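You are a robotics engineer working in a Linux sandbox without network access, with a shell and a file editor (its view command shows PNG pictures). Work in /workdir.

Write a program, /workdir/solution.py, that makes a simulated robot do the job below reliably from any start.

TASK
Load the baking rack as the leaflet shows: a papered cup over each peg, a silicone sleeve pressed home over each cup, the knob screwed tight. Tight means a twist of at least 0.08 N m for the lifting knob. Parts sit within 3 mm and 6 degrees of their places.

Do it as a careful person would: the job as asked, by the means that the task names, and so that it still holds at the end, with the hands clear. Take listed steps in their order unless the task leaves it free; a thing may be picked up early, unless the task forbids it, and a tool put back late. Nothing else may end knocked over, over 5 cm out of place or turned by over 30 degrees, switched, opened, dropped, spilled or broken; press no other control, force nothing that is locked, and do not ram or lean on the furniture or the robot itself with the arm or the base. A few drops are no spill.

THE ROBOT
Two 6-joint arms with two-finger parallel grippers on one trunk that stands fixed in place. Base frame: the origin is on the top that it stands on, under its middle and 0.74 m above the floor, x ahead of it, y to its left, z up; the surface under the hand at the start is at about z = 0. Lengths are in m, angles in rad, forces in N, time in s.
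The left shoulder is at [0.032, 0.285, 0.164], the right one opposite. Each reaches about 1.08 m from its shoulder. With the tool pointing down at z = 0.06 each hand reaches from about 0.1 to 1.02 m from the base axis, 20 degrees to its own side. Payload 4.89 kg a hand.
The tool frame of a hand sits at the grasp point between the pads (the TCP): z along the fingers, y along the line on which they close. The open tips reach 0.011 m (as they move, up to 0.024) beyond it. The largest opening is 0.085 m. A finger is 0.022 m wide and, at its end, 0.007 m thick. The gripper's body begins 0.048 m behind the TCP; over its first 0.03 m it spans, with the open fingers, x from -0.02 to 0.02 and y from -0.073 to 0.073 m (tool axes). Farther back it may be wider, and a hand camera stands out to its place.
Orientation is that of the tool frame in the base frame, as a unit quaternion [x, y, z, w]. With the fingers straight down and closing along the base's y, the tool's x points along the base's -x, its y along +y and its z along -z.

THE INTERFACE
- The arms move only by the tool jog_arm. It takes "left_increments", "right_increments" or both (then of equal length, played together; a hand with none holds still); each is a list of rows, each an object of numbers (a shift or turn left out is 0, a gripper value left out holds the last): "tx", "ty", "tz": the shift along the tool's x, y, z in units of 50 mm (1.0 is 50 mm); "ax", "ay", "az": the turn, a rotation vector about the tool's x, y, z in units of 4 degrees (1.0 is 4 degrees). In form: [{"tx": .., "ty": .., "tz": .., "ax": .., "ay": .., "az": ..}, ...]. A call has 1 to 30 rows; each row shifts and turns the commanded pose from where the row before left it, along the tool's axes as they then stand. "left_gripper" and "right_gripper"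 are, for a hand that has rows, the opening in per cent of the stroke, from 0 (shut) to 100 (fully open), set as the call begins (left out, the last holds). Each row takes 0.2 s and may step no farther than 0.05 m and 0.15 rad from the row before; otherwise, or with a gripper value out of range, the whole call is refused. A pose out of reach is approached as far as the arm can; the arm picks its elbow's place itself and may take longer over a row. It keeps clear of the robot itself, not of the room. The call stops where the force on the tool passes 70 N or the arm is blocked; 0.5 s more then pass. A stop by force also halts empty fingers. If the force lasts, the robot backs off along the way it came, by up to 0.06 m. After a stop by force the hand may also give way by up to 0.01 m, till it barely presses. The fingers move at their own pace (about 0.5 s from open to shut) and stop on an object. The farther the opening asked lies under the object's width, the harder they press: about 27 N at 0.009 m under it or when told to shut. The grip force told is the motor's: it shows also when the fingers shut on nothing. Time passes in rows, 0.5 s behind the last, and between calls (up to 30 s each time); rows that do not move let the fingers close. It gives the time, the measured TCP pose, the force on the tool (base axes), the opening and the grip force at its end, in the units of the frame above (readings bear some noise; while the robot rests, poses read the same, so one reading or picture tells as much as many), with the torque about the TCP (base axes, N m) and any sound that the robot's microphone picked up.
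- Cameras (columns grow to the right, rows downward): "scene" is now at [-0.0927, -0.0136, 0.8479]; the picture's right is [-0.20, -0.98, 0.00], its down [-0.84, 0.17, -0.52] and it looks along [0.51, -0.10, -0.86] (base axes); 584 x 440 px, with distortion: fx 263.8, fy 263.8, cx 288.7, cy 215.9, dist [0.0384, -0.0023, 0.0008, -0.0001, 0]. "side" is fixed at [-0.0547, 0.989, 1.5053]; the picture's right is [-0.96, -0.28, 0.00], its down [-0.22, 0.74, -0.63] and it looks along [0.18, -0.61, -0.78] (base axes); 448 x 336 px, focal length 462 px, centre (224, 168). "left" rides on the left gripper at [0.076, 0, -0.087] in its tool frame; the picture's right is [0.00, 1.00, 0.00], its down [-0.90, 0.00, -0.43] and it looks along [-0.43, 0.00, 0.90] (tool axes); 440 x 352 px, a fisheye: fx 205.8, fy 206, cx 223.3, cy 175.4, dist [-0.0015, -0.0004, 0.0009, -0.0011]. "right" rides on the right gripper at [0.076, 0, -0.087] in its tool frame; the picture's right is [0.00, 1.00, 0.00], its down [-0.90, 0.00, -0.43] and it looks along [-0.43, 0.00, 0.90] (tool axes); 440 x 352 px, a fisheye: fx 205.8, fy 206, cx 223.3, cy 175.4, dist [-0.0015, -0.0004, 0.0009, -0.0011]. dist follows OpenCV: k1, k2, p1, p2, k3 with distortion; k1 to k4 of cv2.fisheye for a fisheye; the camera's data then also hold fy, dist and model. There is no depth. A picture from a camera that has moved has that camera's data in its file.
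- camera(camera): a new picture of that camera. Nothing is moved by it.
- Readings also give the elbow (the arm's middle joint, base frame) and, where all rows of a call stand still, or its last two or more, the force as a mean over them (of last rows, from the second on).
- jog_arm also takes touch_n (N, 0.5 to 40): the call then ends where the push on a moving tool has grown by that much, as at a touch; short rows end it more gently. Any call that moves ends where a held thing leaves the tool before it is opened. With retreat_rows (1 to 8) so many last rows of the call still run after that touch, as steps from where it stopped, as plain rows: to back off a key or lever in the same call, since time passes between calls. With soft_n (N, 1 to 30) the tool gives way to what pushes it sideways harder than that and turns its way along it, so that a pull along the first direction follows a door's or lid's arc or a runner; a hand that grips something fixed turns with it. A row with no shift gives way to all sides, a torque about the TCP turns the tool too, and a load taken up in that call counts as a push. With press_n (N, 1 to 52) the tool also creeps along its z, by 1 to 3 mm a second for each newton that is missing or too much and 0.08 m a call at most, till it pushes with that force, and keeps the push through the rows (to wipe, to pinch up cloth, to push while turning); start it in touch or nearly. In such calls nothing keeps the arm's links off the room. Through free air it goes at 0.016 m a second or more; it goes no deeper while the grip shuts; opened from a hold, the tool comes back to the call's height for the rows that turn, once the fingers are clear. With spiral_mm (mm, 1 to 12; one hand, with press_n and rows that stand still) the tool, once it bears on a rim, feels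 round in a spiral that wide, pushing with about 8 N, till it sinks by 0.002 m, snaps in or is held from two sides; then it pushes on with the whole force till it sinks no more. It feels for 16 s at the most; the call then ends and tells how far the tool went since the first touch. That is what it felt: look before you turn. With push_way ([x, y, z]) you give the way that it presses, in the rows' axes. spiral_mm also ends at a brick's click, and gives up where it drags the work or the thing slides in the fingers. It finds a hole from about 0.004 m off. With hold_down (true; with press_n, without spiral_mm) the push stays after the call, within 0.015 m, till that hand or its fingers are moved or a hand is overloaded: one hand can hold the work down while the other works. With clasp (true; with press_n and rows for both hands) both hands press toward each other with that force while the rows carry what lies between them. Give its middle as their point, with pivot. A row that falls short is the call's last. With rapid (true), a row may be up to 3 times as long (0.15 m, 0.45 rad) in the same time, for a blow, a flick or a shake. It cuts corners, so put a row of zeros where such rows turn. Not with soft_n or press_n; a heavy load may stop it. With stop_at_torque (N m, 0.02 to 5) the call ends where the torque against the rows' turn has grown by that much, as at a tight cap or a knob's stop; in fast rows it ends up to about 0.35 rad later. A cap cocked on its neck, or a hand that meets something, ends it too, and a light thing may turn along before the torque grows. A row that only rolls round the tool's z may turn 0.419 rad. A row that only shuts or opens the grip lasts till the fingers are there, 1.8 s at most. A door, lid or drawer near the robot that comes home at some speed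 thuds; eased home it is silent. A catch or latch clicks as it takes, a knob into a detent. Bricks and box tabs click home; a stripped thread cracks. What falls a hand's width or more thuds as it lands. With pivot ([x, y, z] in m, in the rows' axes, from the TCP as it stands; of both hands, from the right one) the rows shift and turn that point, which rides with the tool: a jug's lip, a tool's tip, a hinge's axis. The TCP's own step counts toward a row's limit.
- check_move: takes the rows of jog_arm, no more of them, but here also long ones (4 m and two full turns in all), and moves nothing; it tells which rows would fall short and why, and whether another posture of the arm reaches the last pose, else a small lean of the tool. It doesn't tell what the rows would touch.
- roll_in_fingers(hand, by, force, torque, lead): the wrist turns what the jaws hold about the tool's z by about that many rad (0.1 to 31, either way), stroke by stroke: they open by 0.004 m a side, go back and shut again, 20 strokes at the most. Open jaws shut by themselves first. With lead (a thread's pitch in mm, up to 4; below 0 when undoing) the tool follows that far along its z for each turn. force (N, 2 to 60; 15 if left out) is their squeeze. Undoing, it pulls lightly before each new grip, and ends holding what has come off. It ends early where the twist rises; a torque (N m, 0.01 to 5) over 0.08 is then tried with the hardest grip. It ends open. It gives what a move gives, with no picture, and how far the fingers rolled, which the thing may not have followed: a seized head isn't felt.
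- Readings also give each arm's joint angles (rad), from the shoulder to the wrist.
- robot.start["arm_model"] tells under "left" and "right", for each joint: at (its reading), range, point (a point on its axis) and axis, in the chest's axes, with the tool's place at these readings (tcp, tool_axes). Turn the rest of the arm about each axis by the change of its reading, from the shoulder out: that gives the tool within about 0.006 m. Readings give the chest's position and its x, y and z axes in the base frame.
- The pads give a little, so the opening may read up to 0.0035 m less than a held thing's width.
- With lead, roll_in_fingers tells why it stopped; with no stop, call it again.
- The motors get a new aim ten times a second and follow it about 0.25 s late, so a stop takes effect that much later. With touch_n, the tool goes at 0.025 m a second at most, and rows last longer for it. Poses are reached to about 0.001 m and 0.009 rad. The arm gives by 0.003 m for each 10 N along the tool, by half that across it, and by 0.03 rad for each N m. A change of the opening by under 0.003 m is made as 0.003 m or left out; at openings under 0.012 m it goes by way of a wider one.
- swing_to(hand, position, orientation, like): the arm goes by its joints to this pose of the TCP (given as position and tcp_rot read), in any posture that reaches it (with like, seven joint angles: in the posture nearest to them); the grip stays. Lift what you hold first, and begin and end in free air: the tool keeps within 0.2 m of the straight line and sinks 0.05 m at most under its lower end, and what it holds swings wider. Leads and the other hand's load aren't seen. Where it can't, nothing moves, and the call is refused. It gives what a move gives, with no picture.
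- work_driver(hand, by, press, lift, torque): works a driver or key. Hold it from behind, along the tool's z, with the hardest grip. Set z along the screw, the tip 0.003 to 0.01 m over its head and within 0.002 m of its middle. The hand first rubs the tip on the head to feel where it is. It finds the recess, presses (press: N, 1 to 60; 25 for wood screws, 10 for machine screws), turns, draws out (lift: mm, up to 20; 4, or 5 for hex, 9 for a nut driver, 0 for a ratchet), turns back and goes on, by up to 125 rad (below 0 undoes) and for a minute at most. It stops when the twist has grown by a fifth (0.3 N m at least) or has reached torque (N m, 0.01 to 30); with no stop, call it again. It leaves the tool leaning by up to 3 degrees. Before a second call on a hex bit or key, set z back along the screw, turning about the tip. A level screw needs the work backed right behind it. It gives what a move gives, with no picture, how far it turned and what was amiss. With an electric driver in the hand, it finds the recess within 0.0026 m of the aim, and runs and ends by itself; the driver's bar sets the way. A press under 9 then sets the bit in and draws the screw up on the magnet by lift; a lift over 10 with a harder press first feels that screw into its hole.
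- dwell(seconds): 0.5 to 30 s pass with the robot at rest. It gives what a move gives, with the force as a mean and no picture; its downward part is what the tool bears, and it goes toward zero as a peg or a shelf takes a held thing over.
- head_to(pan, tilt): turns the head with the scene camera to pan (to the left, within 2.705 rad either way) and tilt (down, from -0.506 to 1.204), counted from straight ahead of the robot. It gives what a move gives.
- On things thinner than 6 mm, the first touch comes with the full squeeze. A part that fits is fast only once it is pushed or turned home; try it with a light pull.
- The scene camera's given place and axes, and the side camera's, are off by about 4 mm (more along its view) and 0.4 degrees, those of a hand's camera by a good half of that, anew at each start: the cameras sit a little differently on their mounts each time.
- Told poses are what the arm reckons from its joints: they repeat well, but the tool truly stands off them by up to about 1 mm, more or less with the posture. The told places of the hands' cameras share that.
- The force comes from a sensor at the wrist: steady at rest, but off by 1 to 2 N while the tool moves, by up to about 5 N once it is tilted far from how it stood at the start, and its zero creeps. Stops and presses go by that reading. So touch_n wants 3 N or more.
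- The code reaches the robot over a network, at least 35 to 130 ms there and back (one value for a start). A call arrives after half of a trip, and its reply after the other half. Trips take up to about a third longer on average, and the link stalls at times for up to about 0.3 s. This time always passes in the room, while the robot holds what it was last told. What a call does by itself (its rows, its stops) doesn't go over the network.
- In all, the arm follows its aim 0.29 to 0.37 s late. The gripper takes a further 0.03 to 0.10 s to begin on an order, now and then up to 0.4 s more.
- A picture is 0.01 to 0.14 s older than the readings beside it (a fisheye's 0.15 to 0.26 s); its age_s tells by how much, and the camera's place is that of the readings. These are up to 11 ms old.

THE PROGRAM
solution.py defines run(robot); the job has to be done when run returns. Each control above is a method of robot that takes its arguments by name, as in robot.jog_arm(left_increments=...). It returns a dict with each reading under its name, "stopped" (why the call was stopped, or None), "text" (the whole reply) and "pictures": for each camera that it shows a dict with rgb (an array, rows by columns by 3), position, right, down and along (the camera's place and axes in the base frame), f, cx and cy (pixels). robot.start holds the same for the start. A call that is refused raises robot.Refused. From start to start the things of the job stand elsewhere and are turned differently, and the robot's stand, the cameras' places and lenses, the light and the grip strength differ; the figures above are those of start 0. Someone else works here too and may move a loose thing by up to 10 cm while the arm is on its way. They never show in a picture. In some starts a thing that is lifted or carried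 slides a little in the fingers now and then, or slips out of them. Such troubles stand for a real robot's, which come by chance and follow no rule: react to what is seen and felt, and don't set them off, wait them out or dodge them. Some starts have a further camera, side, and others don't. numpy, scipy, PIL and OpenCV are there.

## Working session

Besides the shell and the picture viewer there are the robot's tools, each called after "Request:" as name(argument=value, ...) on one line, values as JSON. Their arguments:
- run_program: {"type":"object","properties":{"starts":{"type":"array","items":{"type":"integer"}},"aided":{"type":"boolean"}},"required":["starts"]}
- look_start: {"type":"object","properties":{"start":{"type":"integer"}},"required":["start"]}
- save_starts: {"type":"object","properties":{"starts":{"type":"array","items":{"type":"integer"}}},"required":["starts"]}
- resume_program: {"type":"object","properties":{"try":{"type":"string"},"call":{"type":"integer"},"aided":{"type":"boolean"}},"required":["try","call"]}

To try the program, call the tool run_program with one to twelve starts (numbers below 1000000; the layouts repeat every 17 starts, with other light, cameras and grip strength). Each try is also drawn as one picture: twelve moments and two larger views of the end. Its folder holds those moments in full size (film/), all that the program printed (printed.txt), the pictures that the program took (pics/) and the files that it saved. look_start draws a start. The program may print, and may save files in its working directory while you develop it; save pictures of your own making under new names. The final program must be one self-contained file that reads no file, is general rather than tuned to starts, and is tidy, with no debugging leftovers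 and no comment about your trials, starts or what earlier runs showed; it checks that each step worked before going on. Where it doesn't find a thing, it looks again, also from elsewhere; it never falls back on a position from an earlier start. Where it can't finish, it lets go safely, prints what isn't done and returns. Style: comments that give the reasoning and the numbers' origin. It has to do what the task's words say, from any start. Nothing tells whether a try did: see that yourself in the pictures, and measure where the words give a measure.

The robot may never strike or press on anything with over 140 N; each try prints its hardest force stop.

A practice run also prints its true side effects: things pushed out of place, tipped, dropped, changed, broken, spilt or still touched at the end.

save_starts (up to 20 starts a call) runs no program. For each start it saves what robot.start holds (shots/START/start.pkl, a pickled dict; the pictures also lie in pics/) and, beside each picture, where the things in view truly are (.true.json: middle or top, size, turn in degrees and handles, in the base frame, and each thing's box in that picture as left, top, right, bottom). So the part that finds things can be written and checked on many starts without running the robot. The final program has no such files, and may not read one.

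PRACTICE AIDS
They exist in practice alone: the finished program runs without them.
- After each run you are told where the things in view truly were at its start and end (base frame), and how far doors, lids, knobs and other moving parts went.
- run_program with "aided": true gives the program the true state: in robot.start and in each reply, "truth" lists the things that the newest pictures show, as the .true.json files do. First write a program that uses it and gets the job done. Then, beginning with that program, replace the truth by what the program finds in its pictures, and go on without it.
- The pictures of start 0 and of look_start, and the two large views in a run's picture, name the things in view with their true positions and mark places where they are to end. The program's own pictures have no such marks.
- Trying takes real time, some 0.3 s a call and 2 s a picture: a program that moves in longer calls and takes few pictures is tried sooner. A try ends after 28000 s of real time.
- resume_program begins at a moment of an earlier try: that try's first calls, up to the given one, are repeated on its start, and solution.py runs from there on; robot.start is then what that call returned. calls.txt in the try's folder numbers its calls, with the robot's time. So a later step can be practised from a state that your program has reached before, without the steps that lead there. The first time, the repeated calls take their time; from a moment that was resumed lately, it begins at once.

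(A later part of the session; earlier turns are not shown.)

```bash
cd /workdir && sed -n 400,860p solution.py
```

```text
    """The image at any array of pixel places; zero outside."""
    flat = pixels.reshape(-1, 2).astype(np.float32)
    rows = np.pad(flat, ((0, 1024 - len(flat) % 1024), (0, 0))).reshape(-1, 1024, 2)  # remap wants a 2-d map
    values = cv2.remap(image, rows, None, how).reshape((-1,) + image.shape[2:])[:len(flat)]
    return values.reshape(pixels.shape[:-1] + image.shape[2:])


class Camera:
    """What is learnt about a hand camera: how it sits off its told place, and its colour cast."""

    def __init__(self):
        self.mount = np.eye(4)
        self.board_hue = None


class View:
    """One picture of a hand camera, with the robot's own parts masked."""

    FIELD = 1.09  # rad from the lens's axis; beyond 1.12 the picture is black

    def __init__(self, picture, camera, robot_shapes):
        u, _, v = np.linalg.svd(np.c_[picture["right"], picture["down"], picture["along"]])
        self.told, self.camera = pose(picture["position"], u @ v), camera
        self.focus = np.array([picture["f"], picture["fy"]])
        self.centre = np.array([picture["cx"], picture["cy"]]) - 0.5  # told from the first pixel's corner
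        self.distortion = np.r_[picture["dist"][::-1], 1.0]

        rgb = cv2.GaussianBlur(picture["rgb"].astype(np.float32), (0, 0), 0.6)
        red, green, blue = np.moveaxis(rgb, -1, 0)
        # For edges: linear in the colours, so that blur does not shift them, and with hue
        # weighted up, since a white cup can be just as bright as the board.
        self.colour = np.dstack([rgb.mean(-1), 2 * (red - blue), 2 * green - red - blue]) / np.percentile(rgb, 75)
        self.glare = ramp(rgb.max(-1), 240, 250)  # hue is lost where a colour clips
        # For areas: logs, whose differences hardly change in shadow.
        red, green, blue = np.moveaxis(np.log(rgb + 8), -1, 0)
        self.light, self.hue = green, red - blue
        self.green = ramp(green - (red + blue) / 2, 0.15, 0.35)

        rows, columns = np.indices(rgb.shape[:2])
        in_lens = np.hypot(columns - self.centre[0], rows - self.centre[1]) < self.FIELD * self.focus[0]
        self.free = np.float32(in_lens & ~self.cover(self.ball_points(*shape) for shape in robot_shapes))
        if camera.board_hue is None:  # the board is the bluest large area in the first, wide view
            camera.board_hue = np.percentile(self.hue[(self.free > 0) & (self.green == 0)], 10)

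    @property
    def frame(self):
        return self.told @ self.camera.mount

    @property
    def eye(self):
        return self.frame[:3, 3]

    def project(self, points, frame=None):
        frame = self.frame if frame is None else frame
        local = (points - frame[:3, 3]) @ frame[:3, :3]
        off_axis = np.hypot(local[..., 0], local[..., 1]) + 1e-12
        angle = np.arctan2(off_axis, local[..., 2])
        scale = angle * np.polyval(self.distortion, np.minimum(angle, 1.2) ** 2) / off_axis
        return self.centre + self.focus * local[..., :2] * scale[..., None]

    def ball_points(self, middles, radii):
        """Points round the outlines of balls."""
        circle = ring(1.0, 0.0, all_round(12))
        facing = frame_at(middles, unit(middles - self.eye))
        return carry(facing, radii[:, None, None] * circle).reshape(-1, 3)

    def cover(self, shapes):
        """The pixels covered by convex shapes, each given by points on it."""
        mask = np.zeros(self.hue.shape, np.uint8)
        for points in shapes:
            pixels = self.project(points)
            ahead = np.linalg.norm((pixels - self.centre) / self.focus, axis=1) < 1.7
            if ahead.sum() > 2:
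                cv2.fillConvexPoly(mask, cv2.convexHull(np.rint(pixels[ahead]).astype(np.int32)), 1)
        return mask > 0

    @property
    def warmth(self):
        """0 on the blue board, about 0.25 on white, grey and black things, 1 on the wooden top."""
        return (self.hue - self.camera.board_hue) / 0.55

    def likeness(self, kind):
        """For each pixel, from 0 to 1, how much it looks like that kind of part; None is the board."""
        if kind is SLEEVE:  # seen from above it is a ring
            return np.maximum(self.green, ndimage.binary_fill_holes(self.green > 0.5) & (self.green <= 0.5))
        if kind is None:
            return (1 - self.green) * ramp(self.warmth, 0.8, 0.5)
        if kind is KNOB:  # darker than what lies round it, by more than a shadow is
            round_it = cv2.morphologyEx(self.light, cv2.MORPH_CLOSE, np.ones((61, 61), np.uint8))
            return (1 - self.green) * ramp(round_it - self.light, 0.25, 0.55)
        return (1 - self.green) * np.maximum(ramp(self.warmth, 0.06, 0.16), self.glare) * ramp(self.warmth, 0.8, 0.6)

    def edges_near(self, pixels, normals, reach):
        """How far along each normal the clearest edge lies, and a weight from 0 to 1 for it."""
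        steps = np.arange(-reach - 0.5, reach + 0.51, 0.25)
        places = pixels[:, None] + steps[:, None] * normals[:, None]
        beside = normals[:, None, ::-1] * [0.7, -0.7]  # averaging along the edge evens out grain
        profile = sum(sample(self.colour, places + side * beside, cv2.INTER_CUBIC) for side in (1, -1)) / 2
        slope, steps = np.linalg.norm(profile[:, 4:] - profile[:, :-4], axis=-1), steps[2:-2]
        slope[:, 1:-1] *= (slope[:, 1:-1] >= slope[:, :-2]) & (slope[:, 1:-1] >= slope[:, 2:])
        slope[:, [0, -1]] = 0
        best = (np.sqrt(slope) * np.exp(-(steps / reach) ** 2 / 2)).argmax(1)
        return steps[best], ramp(slope[np.arange(len(best)), best], 0.02, 0.10)


# ------------------------------------------------------------------ fitting shapes to pictures

def outline(part, eye, bounds_only=False):
    """Points on a round part's visible edges (or only on those that bound it), and the edges' directions."""
    frame = part.frame
    local = (eye - part.foot) @ frame[:3, :3]
    far, bearing = np.hypot(*local[:2]) + 1e-9, np.arctan2(local[1], local[0])
    rims = np.array([(0.0, 0.0), *part.kind.rims, (part.kind.height, 0.0)])
    rise, flare = np.diff(rims, axis=0).T
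    # The face between two rims is seen where the cosine of the angle from the eye's bearing is over this.
    limit = (rims[:-1, 1] + flare * (local[2] - rims[:-1, 0]) / np.maximum(rise, 1e-9)) / far
    points, directions = [], []
    for k, (height, radius) in enumerate(part.kind.rims):
        angles = all_round(int(radius / 0.0006))
        below, above = np.cos(angles) > limit[k], np.cos(angles) > limit[k + 1]
        circles = [(radius, angles[below != above if bounds_only else below | above])]
        if part.kind.wall and not bounds_only and (above if k else below).all():
            circles.append((radius - part.kind.wall, angles))
        for circle_radius, seen in circles:
            points.append(ring(circle_radius, height, bearing + seen))
            directions.append(ring(1.0, 0.0, bearing + seen + np.pi / 2))
        if abs(limit[k + 1]) < 1:
            t = (np.arange(int(rise[k + 1] / 0.004))[:, None] + 0.5) * 0.004 / max(rise[k + 1], 1e-9)
            for angle in bearing + np.arccos(limit[k + 1]) * np.array([-1, 1]):
                low, high = ring(rims[k + 1:k + 3, 1], rims[k + 1:k + 3, 0], angle)
                points.append(low + t * (high - low))
                directions.append(0 * t + unit(high - low))
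    return carry(frame, np.vstack(points)), np.vstack(directions) @ frame[:3, :3].T


def edges_of(parts, others=()):
    """A function that gives the parts' edges as an eye sees them, less those that a part hides."""
    def edges(eye):
        found = []
        for part in parts:
            points, directions = outline(part, eye)
            sight = points[:, None] + np.linspace(0.006, 0.126, 16)[:, None] * unit(eye - points)[:, None]
            seen = np.ones(len(points), bool)
            for other in (*parts, *others):
                if other is not part and np.linalg.norm(other.middle - part.middle) < 0.16:
                    seen &= other.distance(sight).min(1) > 0
            found.append((points[seen], directions[seen]))
        return tuple(map(np.vstack, zip(*found)))
    return edges


def polygon_edges(corners):
    t = np.linspace(0.05, 0.95, 24)[:, None]
    points = np.vstack([a + t * (b - a) for a, b in zip(corners, corners[1:])])
    return lambda eye: (points, np.repeat(unit(np.diff(corners, axis=0)), len(t), axis=0))


def in_picture(view, points, directions, frame=None):
    """Pixels of edge points and the edges' normals there."""
    pixels = view.project(points, frame)
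    return pixels, unit(view.project(points + 1e-4 * directions, frame) - pixels)[:, ::-1] * [1, -1]


# How far a fit may move a thing: standard deviations of the shift (m) and the turn (rad), in its frame.
SLIDE = np.array([0.01, 0.01, 1e-6, 1e-6, 1e-6, 0.1])
ANY_WAY = np.array([0.01, 0.01, 0.004, 0.2, 0.2, 1e-6])
MOUNT = np.array([0.002, 0.002, 0.003, 0.004, 0.004, 0.004])  # a good half of 4 mm and 0.4 degrees


def fit(views, edges, frame, spread, reaches=(4, 3, 2, 1.5, 1.5), calibrate=False):
    """Moves edges about a frame until they lie on the pictures' edges, each time looking less far (pixels).
    Gives the motion and the share of the edges that were found. With calibrate, all views are
    from one camera, and its mount is fitted too."""
    def motion(x):
        return frame @ nudge(x[:6]) @ np.linalg.inv(frame)

    def cameras(x):  # as seen from the unmoved edges
        back, mount = np.linalg.inv(motion(x)), nudge(x[6:]) if calibrate else np.eye(4)
        return [back @ view.frame @ mount for view in views]

    def shifts(x, sightings):  # of the edges' pixels, along their normals
        return np.concatenate([dot(view.project(points, camera) - pixels, normals)
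                               for view, camera, (points, pixels, normals) in zip(views, cameras(x), sightings)])

    spread = np.r_[spread, MOUNT] if calibrate else spread
    x = np.zeros(len(spread))
    for reach in reaches:
        sightings, offsets, weights = [], [], []
        for view, camera in zip(views, cameras(x)):
            points, directions = edges(camera[:3, 3])
            pixels, normals = in_picture(view, points, directions, camera)
            free = sample(view.free, pixels) > 0.99
            sightings.append((points[free], pixels[free], normals[free]))
            offset, weight = view.edges_near(pixels[free], normals[free], reach)
            offsets.append(offset)
            weights.append(weight)
        offsets, weights = np.concatenate(offsets), np.concatenate(weights)
        slopes = np.transpose([shifts(x + step, sightings) for step in 1e-5 * np.eye(len(x))]) / 1e-5
        step = np.zeros(len(x))
        for _ in range(6):  # least squares with Cauchy weights, so that stray edges count little
            trust = weights / (1 + ((offsets - slopes @ step) / (0.3 * reach)) ** 2)
            step = np.linalg.solve(slopes.T @ (trust[:, None] * slopes) + np.diag(spread**-2.0),
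                                   slopes.T @ (trust * offsets) - x / spread**2)
        x += step
    if calibrate:
        views[0].camera.mount = views[0].camera.mount @ nudge(x[6:])
    return motion(x), (weights * (np.abs(offsets - slopes @ step) < 0.8)).sum() / max(len(weights), 20)


def best_place(views, kind, inside, outside, xs, ys, yaws=(0.0,)):
    """The level frame that puts the inside points on pixels like that kind and the outside points off them,
    with the contrast between the two (1 at best)."""
    frames = flat_frame(*(grid.ravel() for grid in np.meshgrid(xs, ys, yaws)))
    images = [np.dstack([view.likeness(kind) * view.free, view.free]) for view in views]
    shares = []
    for points in (carry(frames, inside), carry(frames, outside)):
        like, free = sum(sample(image, view.project(points)).sum(1) for view, image in zip(views, images)).T
        shares.append((like + 1) / (free + 2))
    contrast = shares[0] - shares[1]
    return frames[contrast.argmax()], contrast.max()


def board_corners(margin=0.0):
    half_x, half_y = BOARD_HALF[:2] + margin
    return np.array([(half_x * x, half_y * y, BOARD_TOP) for x, y in ((1, 1), (-1, 1), (-1, -1), (1, -1), (1, 1))])


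def find_flat(views, kind, grown, corners, search):
    """The level frame of a flat thing, or None: roughly by its colour within grown(margin), then by its edges."""
    inside, outside = (polygon_edges(grown(margin))(None)[0][::3] for margin in (-0.008, 0.008))
    frame, contrast = best_place(views, kind, inside, outside, *search)
    motion, found = fit(views, polygon_edges(carry(frame, corners)), frame, SLIDE, (6, 4, 3, 2))
    return motion @ frame if contrast > 0.5 and found > 0.3 else None


def find_board(views):
    search = np.arange(0.15, 0.46, 0.008), np.arange(-0.2, 0.21, 0.008), np.radians(np.arange(-12, 13, 3))
    return find_flat(views, None, board_corners, board_corners(), search)


def sheet_corners(margin=0.0, length=LEAFLET_LENGTH):
    """The leaflet's front, in its frame: down one side, along the lower edge and up the other."""
    y = LEAFLET_WIDTH / 2 + margin
    return carry(SHEET, np.array([(0, y, length), (0, y, -margin), (0, -y, -margin), (0, -y, length)]))


def find_leaflet(views):
    """By the colour of its lower part, since the wall behind the rest is as white as the leaflet."""
    search = np.arange(0.36, 0.62, 0.006), np.arange(-0.3, 0.31, 0.012), np.radians(np.arange(-15, 16, 3))
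    return find_flat(views, CUP, lambda margin: sheet_corners(margin, 0.1), sheet_corners(), search)


def fit_rack(views, scene, reaches=(4, 3, 2, 1.5, 1.5), calibrate=False, hidden_by=()):
    """Brings the rack's place up to date; False, and no change, if it is not seen there."""
    edges = edges_of(scene.rack_parts(), [*scene.loose, *hidden_by])
    motion, found = fit(views, edges, scene.rack, SLIDE, reaches, calibrate)
    if found > 0.45:
        scene.rack = motion @ scene.rack
    return found > 0.45


def find_rack(views, scene):
    """Looks for the rack's plate all over the board, then for the turn of its pegs."""
    inside, outside = (ring(PLATE.radius + margin, PLATE_TOP, all_round(32)) for margin in (-0.006, 0.010))
    xs, ys = (middle + np.arange(-half, half, 0.004) for middle, half in zip(scene.board[:2, 3], (0.12, 0.3)))
    place, _ = best_place(views, CUP, inside, outside, xs, ys)
    tries = []
    for yaw in np.radians(np.arange(-45, 45, 15)):
        scene.rack = place @ flat_frame(0.0, 0.0, yaw)
        motion, found = fit(views, edges_of(scene.rack_parts()), scene.rack, SLIDE, (5, 3, 2))
        tries.append((found, motion @ scene.rack))
    found, scene.rack = max(tries, key=lambda t: t[0])
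    return found > 0.3


def load_at(views, scene, seat):
    """The thing at a seat of the rack: of the kinds that can be there, the one whose edges are found best, or None.
    The right kind scores 0.5 (grey on grey, in the hand's shadow) to 0.95, and at least 0.2 more than a wrong one."""
    others = scene.rack_parts()[:-1]
    foot, fits = others.pop(seat).foot, []
    for kind in (STUD, KNOB) if seat == POST_SEAT else (PEG, CUP, SLEEVE):
        part, proud = Part(kind, foot, UP), kind in (SLEEVE, KNOB)  # until home, these stand some millimetres higher
        spread = np.array([0.001, 0.001, 0.004 if proud else 0.001, 0.02, 0.02, 1e-6])
        reaches = (8, 5, 3, 2, 1.5) if proud else (2, 1.5)
        motion, found = fit(views, edges_of([part], others), part.frame, spread, reaches)
        fits.append((found, part.moved(motion)))
    found, part = max(fits, key=lambda result: result[0])
    return part if found > 0.42 else None


# ------------------------------------------------------------------ finding the loose parts

def leaning(tilt, count):
    return list(ring(np.sin(np.radians(tilt)), np.cos(np.radians(tilt)), all_round(count)))


# The ways a part can come to rest: on an end, on the board's edge, propped against something, or on
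# its side (the taper adds 6 degrees). The knob's outline is much the same either way up.
CONE_AXES = [UP, -UP] + leaning(18, 8) + leaning(40, 8) + leaning(65, 12) + leaning(96, 16) + leaning(160, 6)
REST_AXES = {CUP: CONE_AXES, SLEEVE: CONE_AXES, KNOB: [UP] + leaning(25, 8) + leaning(55, 8) + leaning(90, 12)[:6]}
# Less tilt than this is none: with one side on the 11 mm board, a part leans by 12 degrees or more, the knob by 20.
LEAST_TILT = {CUP: np.radians(7), SLEEVE: np.radians(7), KNOB: np.radians(12)}
SEEN, FAINT = 0.5, 0.35  # a true part scores about 0.6 to 0.9, but less where it merges with a deep shadow
HOLE = 0.3  # the knob's hole is darker by about 0.9; the middle of its dome is not darker at all
SEARCH_AREA = (np.arange(0.02, 0.58, 0.005), np.arange(-0.53, 0.53, 0.005))  # the top, as far as a part may get


class Sighting:
    """Some views, with maps of how much each pixel looks like one kind of part. Pixels are left
    out where the leaflet (with its drawings of parts), the board's label or the rack could be mistaken for it."""

    def __init__(self, views, scene, kind):
        self.views, self.scene, self.kind = views, scene, kind
        sheet = carry(scene.leaflet, sheet_corners(0.004))
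        if kind is not CUP:  # the sheet's lower margin is blank
            sheet[1:3] += 0.03 * unit(sheet[0] - sheet[1])
        strips = np.linspace(sheet[:2], sheet[:1:-1], 9)  # narrow, as the lens bends straight edges
        shapes = [np.linspace(*np.swapaxes(strips[k:k + 2], 0, 1), 8).reshape(-1, 3) for k in range(8)]
        shapes += [part.rim_points() for part in scene.rack_parts() if kind is CUP or part.kind is not PLATE]
        shapes += [carry(scene.board, LABEL)] * (kind is not SLEEVE)
        self.maps = []
        for view in views:
            known = view.free * ~view.cover(shapes)
            self.maps.append(np.float32(np.dstack([view.likeness(kind) * known, known])))

    def spots(self, count):
        """The likeliest places: where a compact patch looks like the part in all views at once."""
        x, y = np.meshgrid(*SEARCH_AREA, indexing="ij")
        points = np.stack([x, y, 0 * x + BOARD_TOP / 2 + self.kind.height / 2], -1)
        sums = sum(sample(image, view.project(points)) for view, image in zip(self.views, self.maps))
        like, known = np.moveaxis(sums, -1, 0)
        agreed = (like / (known + 0.3)) ** 2
        blob = ndimage.gaussian_filter(agreed, 2) - ndimage.gaussian_filter(agreed, 6)
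        x, y, _ = np.moveaxis(carry(np.linalg.inv(self.scene.leaflet), points), -1, 0)
        open_top = (x < 0.005) | (np.abs(y) > LEAFLET_WIDTH / 2)
        open_top &= np.hypot(points[..., 0] - SHOULDER[0], np.abs(points[..., 1]) + SHOULDER[1]) > 0.085
        peaks = (blob == ndimage.maximum_filter(blob, 9)) & (blob > 0.06) & open_top
        return points[peaks][np.argsort(-blob[peaks])[:count]]

    def contrast(self, part, middles=None):
        """How well the part's outline parts like pixels from unlike ones (1 at best), with its middle
        at each of the middles, and how much of the outline could be judged (1 for a whole one)."""
        middles = part.middle[None] if middles is None else middles
        gain = judged = 0
        for view, image in zip(self.views, self.maps):
            points, directions = outline(part, view.eye, bounds_only=True)
            pixels, normals = in_picture(view, points, directions)
            pixels -= view.project(part.middle)
            margin = max(1.5, 0.12 * np.linalg.norm(pixels, axis=1).mean())  # clear of the edge's blur
            outward = normals * np.sign(dot(normals, pixels))[:, None] * margin
            pixels = pixels + view.project(middles)[:, None]
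            inner, outer = sample(image, pixels - outward), sample(image, pixels + outward)
            inner[self.scene.behind_board(points + (middles - part.middle)[:, None], view.eye)] = 0
            if self.kind is KNOB:  # a deep shadow passes for the knob in the map, but is still lighter than it
                lighter = sample(view.light, pixels + outward) - sample(view.light, pixels - outward)
                step = inner[..., 0] * outer[..., 1] * np.clip(lighter / 0.5, -1, 1)
            else:
                step = inner[..., 0] * outer[..., 1] - outer[..., 0] * inner[..., 1]
            gain = gain + step.mean(1)
            judged = judged + (inner[..., 1] * outer[..., 1]).mean(1)
        return gain / (judged + 0.1), judged

    def hole(self, part, end):
        """How much darker (log) the middle of the knob's foot (end -1) or top (1) is than the face round it."""
        face, darker = part.middle + end * part.axis * KNOB.height / 2, []
        for view in self.views:
            facing, pixel = end * unit(view.eye - face) @ part.axis, view.project(face)
            if facing > 0.45 and sample(view.free, pixel) > 0.99:
                around = view.project(carry(frame_at(face, part.axis), ring(0.006, 0.0, all_round(12))))
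                pit = sample(view.light, pixel + ring(1.0, 0.0, np.arange(6))[:, :2]).min()
                darker.append((np.linalg.norm(view.eye - face), np.percentile(sample(view.light, around), 25) - pit))
        return min(darker)[1] if darker else None

    def askew(self, part, middles):
        """A small handicap, at each of the middles, for a tilt that flat ground alone would not hold."""
        ground = self.scene.ground_height(middles[:, None] + (part.rim_points() - part.middle))
        off = min(abs(part.tilt - tilt) for tilt in (0.0, ON_SIDE[self.kind], np.pi))
        return 0.06 * (np.ptp(ground, axis=1) == 0) * (off > np.radians(12))

    def refined(self, part, spread=ANY_WAY):
        """The part fitted to the edges, and a score up to 1 for it."""
        def edges(eye):
            points, directions = edges_of([part], self.scene.rack_parts())(eye)
            seen = ~self.scene.behind_board(points, eye)
            return points[seen], directions[seen]

        motion, found = fit(self.views, edges, frame_at(part.middle, part.axis), spread, (3, 2, 1.5, 1.5))
        part = part.moved(motion)
        afloat = np.linalg.norm(self.scene.resting(self.kind, part.axis, part.middle) - part.middle)
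        unlikely = 0.2 * ramp(afloat, 0.004, 0.012) + self.askew(part, part.middle[None])[0]
        return part, (found + self.contrast(part)[0][0]) / 2 - unlikely

    def best_at(self, spot):
        """Tries all the ways to rest round a spot and fits the best few. Gives the part and its score."""
        steps = np.arange(-0.015, 0.016, 0.003)
        places = spot + np.array([(x, y, 0) for x in steps for y in steps])
        guesses = []
        for axis in REST_AXES[self.kind]:
            part, middles = Part.about(self.kind, spot, axis), self.scene.resting(self.kind, axis, places)
            contrast = self.contrast(part, middles)[0] - self.askew(part, middles)
            guesses.append((Part.about(self.kind, middles[contrast.argmax()], axis), contrast.max()))
        guesses.sort(key=lambda guess: -guess[1])
        if guesses[0][1] < 0.3:
            return guesses[0][0], 0.0
        part, score = max((self.refined(part) for part, _ in guesses[:4]), key=lambda result: result[1])
        if self.kind is KNOB and ((self.hole(part, 1) or 0) > HOLE or (self.hole(part, -1) or 1) < HOLE):
            part, score = self.refined(Part.about(KNOB, part.middle, -part.axis))
        if abs(part.axis[2]) > np.cos(LEAST_TILT[self.kind]):
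            axis = np.sign(part.axis[2]) * UP
            middles = self.scene.resting(self.kind, axis, part.middle + ring(0.003, 0.0, all_round(4)))
            height = middles[np.abs(middles[:, 2] - part.middle[2]).argmin(), 2]  # at the board's edge: on or off it
            if abs(height - part.middle[2]) < 0.006:
                part, _ = self.refined(Part.about(self.kind, np.r_[part.middle[:2], height], axis), SLIDE)
        return part, score


def find_parts(views, scene, wanted):
    """The likeliest loose parts, as many of each kind as wanted at the most, and whether all are found beyond doubt."""
    candidates, parts, sure = [], [], 0
    for kind, count in wanted.items():
        sighting = Sighting(views, scene, kind)
        candidates += [sighting.best_at(spot) for spot in sighting.spots(count + 4 if count else 0)]
    candidates = [(part, score - 0.1 * scene.doubts(part)) for part, score in candidates if score > FAINT]
    for part, score in sorted(candidates, key=lambda candidate: -candidate[1]):
        apart = all(other.distance(part.middle) > 0.008 for other in parts + scene.rack_parts())
        inside = all(span[0] < place < span[-1] for span, place in zip(SEARCH_AREA, part.middle))
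        if apart and inside and sum(other.kind is part.kind for other in parts) < wanted[part.kind]:
            parts.append(part)
            sure += score > SEEN
    return parts, sure == sum(wanted.values())


# ------------------------------------------------------------------ moving

class Trouble(Exception):
    """A step did not work; the message says what was seen or felt."""


ROW_STEP, ROW_TURN = 0.035, 0.14  # a row's largest step here; the robot allows 0.05 m and 0.15 rad
# The robot keeps clear of itself by stopping short; these gaps between the balls of skeleton() avoid that.
# By check_move, the true limits lie up to 0.01 m to either side of them, so room beyond them counts half.
OWN_ARM_GAP, OTHER_ARM_GAP, STAND_GAP = 0.030, 0.045, 0.010
GROUND_BONUS = 0.003  # the ground's height is known that much better than where things stand
FREE_AIR = 0.012  # clearance wanted on the way, beyond the margins
PADDING = 0.005  # of the model round the arm; it is used up only where there is no other way
CRUISE_HEIGHTS = (0.0, 0.12, 0.16, 0.20, 0.25, 0.30, 0.36)  # low ones first: what slips should not fall far
PARK = {"left": pose([0.56, 0.33, 0.35]), "right": pose([0.56, -0.30, 0.35])}


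def rows_along(path):
    """The rows of jog_arm (in 50 mm and 4 degrees) that lead from each pose to the next."""
    steps = np.linalg.inv(path[:-1]) @ path[1:]
    values = np.c_[steps[:, :3, 3] / 0.05, Rotation.from_matrix(steps[:, :3, :3]).as_rotvec() / np.radians(4)]
    return [dict(zip(("tx", "ty", "tz", "ax", "ay", "az"), map(float, row))) for row in values]


def roll_rows(angle, step):
    """Rows that roll the tool about its own axis, by no more than that step each."""
    count = int(abs(angle) / step) + 1
    return [{"az": float(angle / count / np.radians(4))}] * count
```

```bash
cd /workdir && sed -n 860,1260p solution.py
```

```text
def swing(hand, a, b):
    """Poses from a to b, a row apart, with the joints turning evenly."""
    (qa, qb), _ = joints_for(hand, np.array([a, b]))
    fine = skeleton(hand, np.linspace(qa, qb, 200))[0]
    distance = np.linalg.norm(np.diff(fine[:, :3, 3], axis=0), axis=1)
    angle = Rotation.from_matrix(np.swapaxes(fine[:-1, :3, :3], 1, 2) @ fine[1:, :3, :3]).magnitude()
    effort = np.r_[0, np.cumsum(np.maximum(distance / ROW_STEP, angle / ROW_TURN))]
    t = np.interp(np.linspace(0, effort[-1], int(effort[-1]) + 2), effort, np.linspace(0, 1, 200))
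    return skeleton(hand, qa + t[:, None] * (qb - qa))[0]


def ways(hand, start, goal):
    """The stops of ways up, across and down: direct ones, then by the middle of the top, then by chance postures."""
    def raised(end, height):
        return shifted(end, max(0.0, height - end[2, 3]) * UP)

    for between in ([], [pose([0.36, 0.15 if hand == "left" else -0.15, 0.28])]):
        for height in CRUISE_HEIGHTS:
            yield [raised(start, height), *between, raised(goal, height)]
    chance = np.random.default_rng(0)
    (qa, qb), _ = joints_for(hand, np.array([start, goal]))
    for _ in range(300):
        q = np.clip(qa + chance.random() * (qb - qa) + chance.normal(0, 0.35, 6), JOINT_LOW + 0.01, JOINT_HIGH - 0.01)
        yield [raised(start, chance.uniform(0.05, 0.2)), skeleton(hand, q)[0], raised(goal, chance.uniform(0.05, 0.2))]


class Arms:
    """Moves the arms clear of the scene and of each other."""

    def __init__(self, robot, scene):
        self.robot, self.scene = robot, scene
        self.state = dict(robot.start)
        self.in_use = HANDS  # a hand whose camera shows too little stays parked
        self.held = dict.fromkeys(HANDS)  # the part in each hand, in the tool's frame
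        self.heard = ""
        self.shunned = {hand: [] for hand in HANDS}  # poses that the arm did not get to

    def tool(self, hand):
        return pose(self.state[hand + "_position"], Rotation.from_quat(self.state[hand + "_tcp_rot"]).as_matrix())

    def opening(self, hand):
        return self.state[hand + "_opening"]

    def in_turn(self):
        """The hands in use, the one that is out at work first."""
        return sorted(self.in_use, key=lambda hand: -gap(self.tool(hand), PARK[hand])[0])

    def balls(self, hand, at=None):
        return robot_balls(hand, joints_for(hand, self.tool(hand) if at is None else at)[0], self.opening(hand))

    def clearance(self, hand, poses, opening, but=None, held=None, other_at=None):
        """Room to spare (m, below 0 for none) at each pose, with the other hand where it is or at other_at."""
        q, reached = joints_for(hand, poses)
        for shunned in self.shunned[hand]:
            reached &= ~near(poses, shunned)
        reached |= near(poses, self.tool(hand))  # wherever the hand has got to, it has to be able to leave
        out = np.full(len(poses), -1.0)
        if not reached.any():
            return out
        tool, arm, arm_radii = skeleton(hand, q[reached])
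        local, gripper_radii = gripper_balls(opening)
        gripper = carry(tool, local)
        outer, radii = np.concatenate([arm[:, TRUNK_BALLS:], gripper], 1), np.r_[arm_radii[TRUNK_BALLS:], gripper_radii]
        front = slice(-WRIST_BALLS - len(local), None)
        padded = 1.2 * radii  # the larger a ball, the rougher it is as a model
        ground = (self.scene.ground_distance(outer) - padded).min(1)
        own = ball_distance(outer[:, front], radii[front], arm[:, :TRUNK_BALLS], arm_radii[:TRUNK_BALLS])
        room = [ground + np.minimum(GROUND_BONUS, 2 * ground),
                (self.scene.thing_distance(outer, but) - padded).min(1),
                (own - OWN_ARM_GAP) / 2,
                (ball_distance(outer, radii, *self.balls(OTHER[hand], other_at)) - OTHER_ARM_GAP) / 2,
                (ball_distance(outer, radii, *STAND) - STAND_GAP) / 2]
        if held is not None:
            # Balls on the part's axis: they reach some 2 cm past its ends, as it may if it slides.
            rims = np.array([*held.kind.rims, (held.kind.height / 2, held.kind.radius)])
            middles = carry(tool, held.foot + rims[:, :1] * held.axis)
            room.append((self.scene.thing_distance(middles, but) - rims[:, 1]).min(1))
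            room.append((self.scene.ground_distance(middles) - rims[:, 1]).min(1))
        out[reached] = np.min(room, axis=0)
        return out

    def route(self, hand, start, goal, opening, other_at=None):
        """The lowest way with room to spare, else the roomiest; None if none is clear."""
        def room(*legs):  # halfway between the rows too, or the thin post could slip through
            poses = np.concatenate([*legs, *((leg[1:] + leg[:-1]) / 2 for leg in legs)])
            return self.clearance(hand, poses, opening, held=self.held[hand], other_at=other_at).min()

        at_ends = [max(room(end[None]), -0.1) - 0.002 for end in (start, goal)]
        most, best = min(-PADDING, *at_ends), None
        for count, stops in enumerate(ways(hand, start, goal)):
            up, down = line(start, stops[0], ROW_STEP), line(stops[-1], goal, ROW_STEP)
            over = [swing(hand, a, b) for a, b in zip(stops, stops[1:])]
            # Straight up and down, no more room is asked for than there is at that end.
            tighter = [left for left, at_end in zip((room(up), room(down)), at_ends) if left < at_end]
            spare = min([room(*over), *tighter])
            if spare > most:
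                legs = [leg[1:] for leg in (up, *over, down) if max(gap(leg[0], leg[-1])) > 1e-4]
                most, best = spare, np.concatenate([start[None]] + (legs or [goal[None]]))
            if best is not None and most >= (FREE_AIR if count < 2 * len(CRUISE_HEIGHTS) else min(0.0, *at_ends)):
                break
        return best

    def jog(self, hand, rows, opening=None, **options):
        """One call of jog_arm; gives why it stopped, or None."""
        options[hand + "_increments"] = rows
        if opening is not None:
            options[hand + "_gripper"] = float(np.clip(100 * opening / STROKE, 0, 100))
        reply = self.robot.jog_arm(**options)
        self.state.update(reply)
        self.heard += " " + str(reply.get("heard", ""))
        if self.held[hand] is not None and "left the tool" in (reply["stopped"] or ""):
            name, self.held[hand] = self.held[hand].kind.name, None
            raise Trouble(f"the {name} slipped out of the {hand} hand")
        return reply["stopped"]

    def follow(self, hand, path, opening=None, **options):
        """Gives why the hand stopped on the path, or None. Rows are relative, so after a call that falls short
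        the rest of them would lead astray."""
        for first in range(0, len(path) - 1, 30):
            leg = path[first:first + 31]
            stopped = self.jog(hand, rows_along(leg), opening, **options)
            if stopped or not self.is_at(hand, leg[-1]):
                return stopped
        return None

    def grip(self, hand, opening):
        self.jog(hand, [{}], opening)

    def rest(self, seconds=0.5):
        self.state.update(self.robot.dwell(seconds=seconds))

    def straight(self, hand, goal, opening=None, step=0.02, **options):
        return self.follow(hand, line(self.tool(hand), goal, step, ROW_TURN), opening, **options)

    def is_at(self, hand, goal):
        distance, angle = gap(self.tool(hand), goal)
        return distance < 0.006 and angle < 0.04

    def give_up(self, hand, goal, why):
        if goal is not PARK[hand]:
            self.shunned[hand].append(goal)
        raise Trouble(why)

    def check_arrival(self, hand, goal, stopped):
        if not self.is_at(hand, goal):
            short, why = 1000 * gap(self.tool(hand), goal)[0], f" ({stopped})" if stopped else ""
            self.give_up(hand, goal, f"the {hand} hand ended {short:.0f} mm from its goal{why}")

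    def travel(self, hand, goal, opening=None):
        """Takes a hand to a pose through free air, having parked the other one."""
        other = OTHER[hand]
        if goal is not PARK[hand] and gap(self.tool(other), PARK[other])[0] > 0.01:
            self.travel(other, PARK[other])
        path = self.route(hand, self.tool(hand), goal, max(self.opening(hand), opening or 0))
        if path is None:
            self.give_up(hand, goal, f"no clear way for the {hand} hand")
        self.check_arrival(hand, goal, self.follow(hand, path, opening))


# ------------------------------------------------------------------ choosing how to take a part

@dataclass(eq=False)
class Grip:
    kind: Kind
    tool: np.ndarray  # the tool's pose in the part's frame
    width: float  # about what the opening reads when it holds
    opening: float  # to come in and go out with
    fits: bool  # whether the part can go on the rack in this grip

    @property
    def held(self):
        return Part(self.kind, np.zeros(3), UP).moved(np.linalg.inv(self.tool))

    @property
    def pitch(self):
        return angle_between(self.tool[:3, 2], -UP)

    @property
    def rest_tilt(self):
        """The least tilt at which the part can be set down from this grip: upright, on its side or upside down."""
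        return next(tilt for tilt in (0.0, ON_SIDE[self.kind], np.pi) if self.pitch - tilt < MOST_LEAN)


def round_grips(kind, height, width, opening, depths, fitting):
    """Grips round a part: for each pitch (degrees from its top) the fingertips go that deep
    past the point of its axis at this height. Those up to the fitting pitch will do for the rack."""
    grips = []
    for pitch, depth in depths:
        for side in (1, -1) if pitch % 180 else (1,):
            on_axis = pose(height * UP, turn(Y, np.radians(side * pitch)) @ DOWN)
            grips.append(Grip(kind, backed(on_axis, fingertip(width) - depth), width, opening, pitch <= fitting))
    return grips


def end_grips(kind):
    """From end to end, for a part that lies so close along something that no finger fits beside it."""
    on_axis = [pose(kind.height / 2 * UP, np.c_[side * Y, side * UP, X]) for side in (1, -1)]
    width = kind.height
    return [Grip(kind, backed(tips, fingertip(width) - 0.005), width, width + 0.015, False) for tips in on_axis]


def wall_grip(side):
    """One finger in the sleeve, the pads parallel to its wall and 14 mm down it."""
    tips = pose([0, side * 0.0191, SLEEVE.height - 0.014], turn(X, side * np.radians(5.6)) @ DOWN)
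    return Grip(SLEEVE, backed(tips, fingertip(0.006)), 0.006, 0.028, True)


# The best come first. A sleeve squashes when gripped round, so it is only put upright that way. The
# knob goes on its thread only straight from standing flat, and is gripped so that the pads' corners clear the ground.
CONE_DEPTHS = [(pitch, 0.007) for pitch in (0, 15, 30, 45, 55, 75, 96, 115, 135, 155, 180)]
KNOB_DEPTHS = [(0, 0.005), (0, 0.002), (15, 0.003), (30, 0.002), (45, 0), (90, 0.005), (110, 0.005), (70, 0.005),
               (135, 0.001), (160, 0.003), (180, 0.004)]
GRIPS = {
    CUP: round_grips(CUP, 0.032, 0.039, 0.062, CONE_DEPTHS, 55) + end_grips(CUP),
    SLEEVE: [wall_grip(1), wall_grip(-1)] + round_grips(SLEEVE, 0.030, 0.022, 0.070, CONE_DEPTHS, -1),
    KNOB: round_grips(KNOB, 0.0095, 0.032, 0.050, KNOB_DEPTHS, 0) + end_grips(KNOB),
}
SLEEVE_PRESS = round_grips(SLEEVE, 0.035, 0.044, 0.060, [(0, 0.0)], 0)[0]  # with a cup inside, a sleeve does not squash
KNOB_TURN = round_grips(KNOB, 0.0095, 0.032, 0.046, [(0, 0.008)], 0)[0]  # for the knob on its post
MOST_LEAN = np.radians(56)  # of the tool; lower down, the gripper's body meets the ground
STAND_OFF = 0.075  # from the last look to the grip, along the tool
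TURNS = flat_frame(0.0, 0.0, np.radians(np.arange(0, 360, 15)))
VIEW_AXES = np.concatenate([TURNS[::2, :3, :3] @ turn(axis, lean) @ DOWN for axis, lean in
                            [(Y, 0.0), *itertools.product((X, Y), (-0.7, -0.35, 0.35, 0.7))]])


@dataclass(eq=False)
class Plan:
    hand: str
    grip: Grip
    pick: np.ndarray  # the tool's poses
    place: np.ndarray
    seat: int | None  # which of rack_parts() the part goes over; None for a spot on the board


def aligned(tool, held, goal):
    """The tool's pose, turned as little as can be from this one, that puts the held part at the goal."""
    axis = tool[:3, :3] @ held.axis
    axes = turn(unit(np.cross(axis, goal.axis)), angle_between(axis, goal.axis)) @ tool[:3, :3]
    return pose(goal.foot - axes @ held.foot, axes)


class Planner:
    """Parts are round, so the hand's turn about a part is free both where it takes it and where it puts it."""

    def __init__(self, arms, scene):
        self.arms, self.scene = arms, scene
        self.need = 0.004  # clearance asked for

    def room(self, hand, poses, opening, but=None):
        return self.arms.clearance(hand, poses, opening, but, other_at=PARK[OTHER[hand]])

    def ranked(self, hand, poses, stages, but):
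        """The poses whose stages, each (poses, opening), are all clear, with their costs, the cheapest first.
        Cheap is: upright, jaws level, with room to spare, and near the arm's present posture."""
        lean = angle_between(poses[:, :3, 2], -UP)
        room = np.where(lean < MOST_LEAN, 1.0, -1.0)
        for stage, opening in stages:
            left = room > self.need
            if left.any():
                room[left] = np.minimum(room[left], self.room(hand, stage[left], opening, but))
        travel = np.abs(joints_for(hand, poses)[0] - joints_for(hand, self.arms.tool(hand))[0]).sum(1)
        cost = 0.5 * lean + np.abs(poses[:, 2, 1]) + 0.1 * travel - 40 * np.minimum(room, 0.025)
        return [(cost[k], poses[k]) for k in np.argsort(cost) if room[k] > self.need]

    def picks(self, hand, part, grip):
        level = unit(np.cross(UP, part.axis)) if abs(part.axis[2]) < 0.9999 else Y
        poses = pose(part.foot, np.c_[np.cross(level, part.axis), level, part.axis]) @ TURNS @ grip.tool
        stages = [(backed(poses, k * STAND_OFF / 3), grip.opening) for k in range(4)]
        return self.ranked(hand, poses, stages + [(poses, grip.width), (shifted(poses, 0.04 * UP), grip.width)], part)

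    def places(self, hand, grip, goal, rise):
        """Ways to put the part at the goal, coming down from this much higher, turned about the upright as suits."""
        middle = pose(goal.middle, np.eye(3))
        poses = middle @ TURNS @ np.linalg.inv(middle) @ aligned(pose(np.zeros(3)), grip.held, goal)
        stages = [(shifted(poses, k * rise / 2 * UP), grip.width) for k in range(3)]
        stages += [(backed(poses, k * STAND_OFF / 2), grip.opening) for k in range(3)]
        return self.ranked(hand, poses, stages, goal)

    def seats(self, kind):
        """What a part of this kind can go over next, by its number in rack_parts()."""
        return {seat: part for seat, part in enumerate(self.scene.rack_parts()) if part.kind is GOES_OVER[kind]}

    def to_rack(self, hand, grip, part):
        ways = []
        for seat, under in self.seats(part.kind).items():
            far = np.linalg.norm(under.foot - part.foot)
            places = self.places(hand, grip, Part(part.kind, under.foot, UP), under.kind.height + 0.02)
            ways += [(cost + 5 * far, place, seat) for cost, place in places[:1]]
        return min(ways, key=lambda way: way[0], default=None)

    def free_spots(self, part):
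        """A few roomy spots on the board, well apart, those near this part and the rack first."""
        x, y = np.meshgrid(np.arange(-0.08, 0.081, 0.02), np.arange(-0.28, 0.281, 0.02))
        spots = carry(self.scene.board, np.c_[x.ravel(), y.ravel(), np.full(x.size, 0.02)])
        room = self.scene.thing_distance(spots, part)
        way = np.linalg.norm(spots - part.middle, axis=1) + np.linalg.norm(spots - self.scene.rack[:3, 3], axis=1)
        cost = way - 6 * np.minimum(room, 0.07)
        chosen = []
        for k in np.argsort(cost):
            if room[k] > 0.04 and all(np.linalg.norm(spots[k] - spot) > 0.05 for spot in chosen):
                chosen.append(spots[k])
        return chosen[:8]

    def to_board(self, hand, grip, part, any_spot=False):
        """A way to set the part down such that a better grip is to be had there."""
        tilt = grip.rest_tilt
        axis = np.array([np.copysign(np.sin(tilt), (DOWN @ grip.held.axis)[0]), 0.0, np.cos(tilt)])
        if tilt:  # the next grip has to bring it nearer to upright
            better = [g for g in GRIPS[part.kind] if g.rest_tilt < tilt and tilt - g.pitch < np.radians(52)]
        else:
            better = [g for g in GRIPS[part.kind] if g.fits and g.pitch < 0.2]
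        loose, self.scene.loose = self.scene.loose, [other for other in self.scene.loose if other is not part]
        try:
            for spot in self.free_spots(part):
                goal = Part.about(part.kind, self.scene.resting(part.kind, axis, spot), axis)
                for cost, place in self.places(hand, grip, goal, 0.04)[:None if 0 < tilt < np.pi else 1]:
                    if any_spot or any(self.picks(hand, grip.held.moved(place), g) for g in better):
                        return cost, place, None
        finally:
            self.scene.loose = loose
        return None

    def plan(self, part):
        """Straight to the rack if that can be done, else to the board, as near upright as can be."""
        grips = GRIPS[part.kind]
        choices = [(grip, True) for grip in grips if grip.fits and not (part.kind is KNOB and part.tilt > 1e-3)]
        choices += [(grip, False) for grip in grips]

        def rank(choice):  # grips that are about as good, and serve the same end, are weighed against each other
            grip, direct = choice
            return grip.fits, grip.pitch > 0.6, grip.rest_tilt, direct

        for self.need in (0.004, 0.0, -0.004):  # the last uses up the model's padding; the hand feels its way in
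            for _, group in itertools.groupby(choices, rank):
                plans = []
                for (grip, direct), hand in itertools.product(group, self.arms.in_use):
                    for cost, pick in self.picks(hand, part, grip)[:1]:
                        way = self.to_rack(hand, grip, part) if direct else self.to_board(hand, grip, part)
                        cost += 2 * np.linalg.norm(SHOULDER * MIRROR[hand] - part.middle) + 0.15 * grips.index(grip)
                        plans += [(cost + way[0], Plan(hand, grip, pick, *way[1:]))] if way else []
                if plans:
                    return min(plans, key=lambda plan: plan[0])[1]
        return None

    def sweep(self, hand, at):
        """The longest clear clockwise roll of the wrist with the tool on the knob: its first pose and its angle."""
        step = 0.1
        rolls = np.arange(-2.8, 2.81, step) - MIRROR[hand][1] * joints_for(hand, at)[0][5]
        poses = at @ flat_frame(0.0, 0.0, rolls)
        clear = self.room(hand, poses, KNOB_TURN.opening, self.scene.rack_parts()[POST_SEAT]) > 0.002
        runs = [list(run) for free, run in itertools.groupby(range(len(poses)), clear.__getitem__) if free]
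        longest = max(runs, key=len, default=[])
        if len(longest) < 15:
            raise Trouble(f"the {hand} hand has no room to turn the knob")
        return poses[longest[0]], step * (len(longest) - 1)

    def viewpoint(self, hand, target, opening, unlike):
        """A pose from which the hand camera sees the target closely, from another side than from these; or None."""
        poses = np.concatenate([backed(pose(target, VIEW_AXES), distance) for distance in (0.10, 0.15, 0.21)])
        sights, others = (unit(carry(tools, HAND_CAMERA[None])[:, 0] - target) for tools in (poses, np.array(unlike)))
        apart = angle_between(sights[:, None], others).min(1)
        room = self.room(hand, poses, opening)
        travel = np.abs(joints_for(hand, poses)[0] - joints_for(hand, unlike[-1])[0]).sum(1)
        far, lean = np.linalg.norm(poses[:, :3, 3] - target, axis=1), angle_between(poses[:, :3, 2], -UP)
        cost = np.where(room > 0.008, 0.2 * travel + 4 * far + lean**2 - 4 * np.minimum(apart, 0.6), np.inf)
        return poses[cost.argmin()] if cost.min() < np.inf else None


# ------------------------------------------------------------------ the job

# Where the left hand looks over the top from (x, y, z, turn in degrees); the right one does the mirror
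# image. The first two show all of it; the others are added when something has not been found.
LOOKOUTS = [(0.34, 0.33, 0.30, 0), (0.30, 0.10, 0.28, 0), (0.33, 0.16, 0.24, 150), (0.33, 0.36, 0.22, 70),
            (0.36, 0.25, 0.20, -70), (0.46, 0.38, 0.33, 0), (0.25, 0.06, 0.20, -120)]
# How a held part may have slid (m) or turned (rad), along and about the tool's axes.
# The knob is too short for a picture to tell its tilt; it straightens itself on the stud.
IN_HAND = {CUP: np.array([0.003, 0.0003, 0.004, 0.01, 0.1, 1e-6]),
           SLEEVE: np.array([0.003, 0.002, 0.004, 0.05, 0.1, 0.05]),
           KNOB: np.array([0.003, 0.0003, 0.004, 1e-6, 1e-6, 1e-6])}
TOUCH = 4.0  # N; the sensor is off by 1 to 2 N on the move
# Offsets (m, along the tool's x and y) at which the knob's hole is felt for; it takes the stud from 1 mm off.
# The jaws centre the knob along y, so the first one is meant to miss and gives the height of a miss.
HONEYCOMB = [(0.0015 * (i + j % 2 / 2), 0.0013 * j) for i in range(-3, 4) for j in range(-2, 3)]
PROBES = np.array([(0, 0.0045)] + sorted(HONEYCOMB, key=lambda offset: np.hypot(offset[0], 1.3 * offset[1]))[:27])
TIGHT = 0.25  # N m; 0.08 is asked for, but the reading wavers by 0.1 in a grip. The pads slip at about 0.6.
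SNUG_ROOM = 0.7  # rad of the wrist's roll that a stroke leaves over for tightening
MOST_GLARE = 0.65  # share of a picture that may be clipped; beyond it, white cups merge with the pale board
MOST_STEPS = 70  # the job takes 15, standing a part up one or two more, a mishap two more


class Job:
    def __init__(self, robot):
        self.robot, self.scene = robot, Scene()
        self.arms = Arms(robot, self.scene)
        self.planner = Planner(self.arms, self.scene)
        self.cameras = {hand: Camera() for hand in HANDS}
        self.home = set()  # the seats whose sleeves have snapped home
        self.tight = False
```

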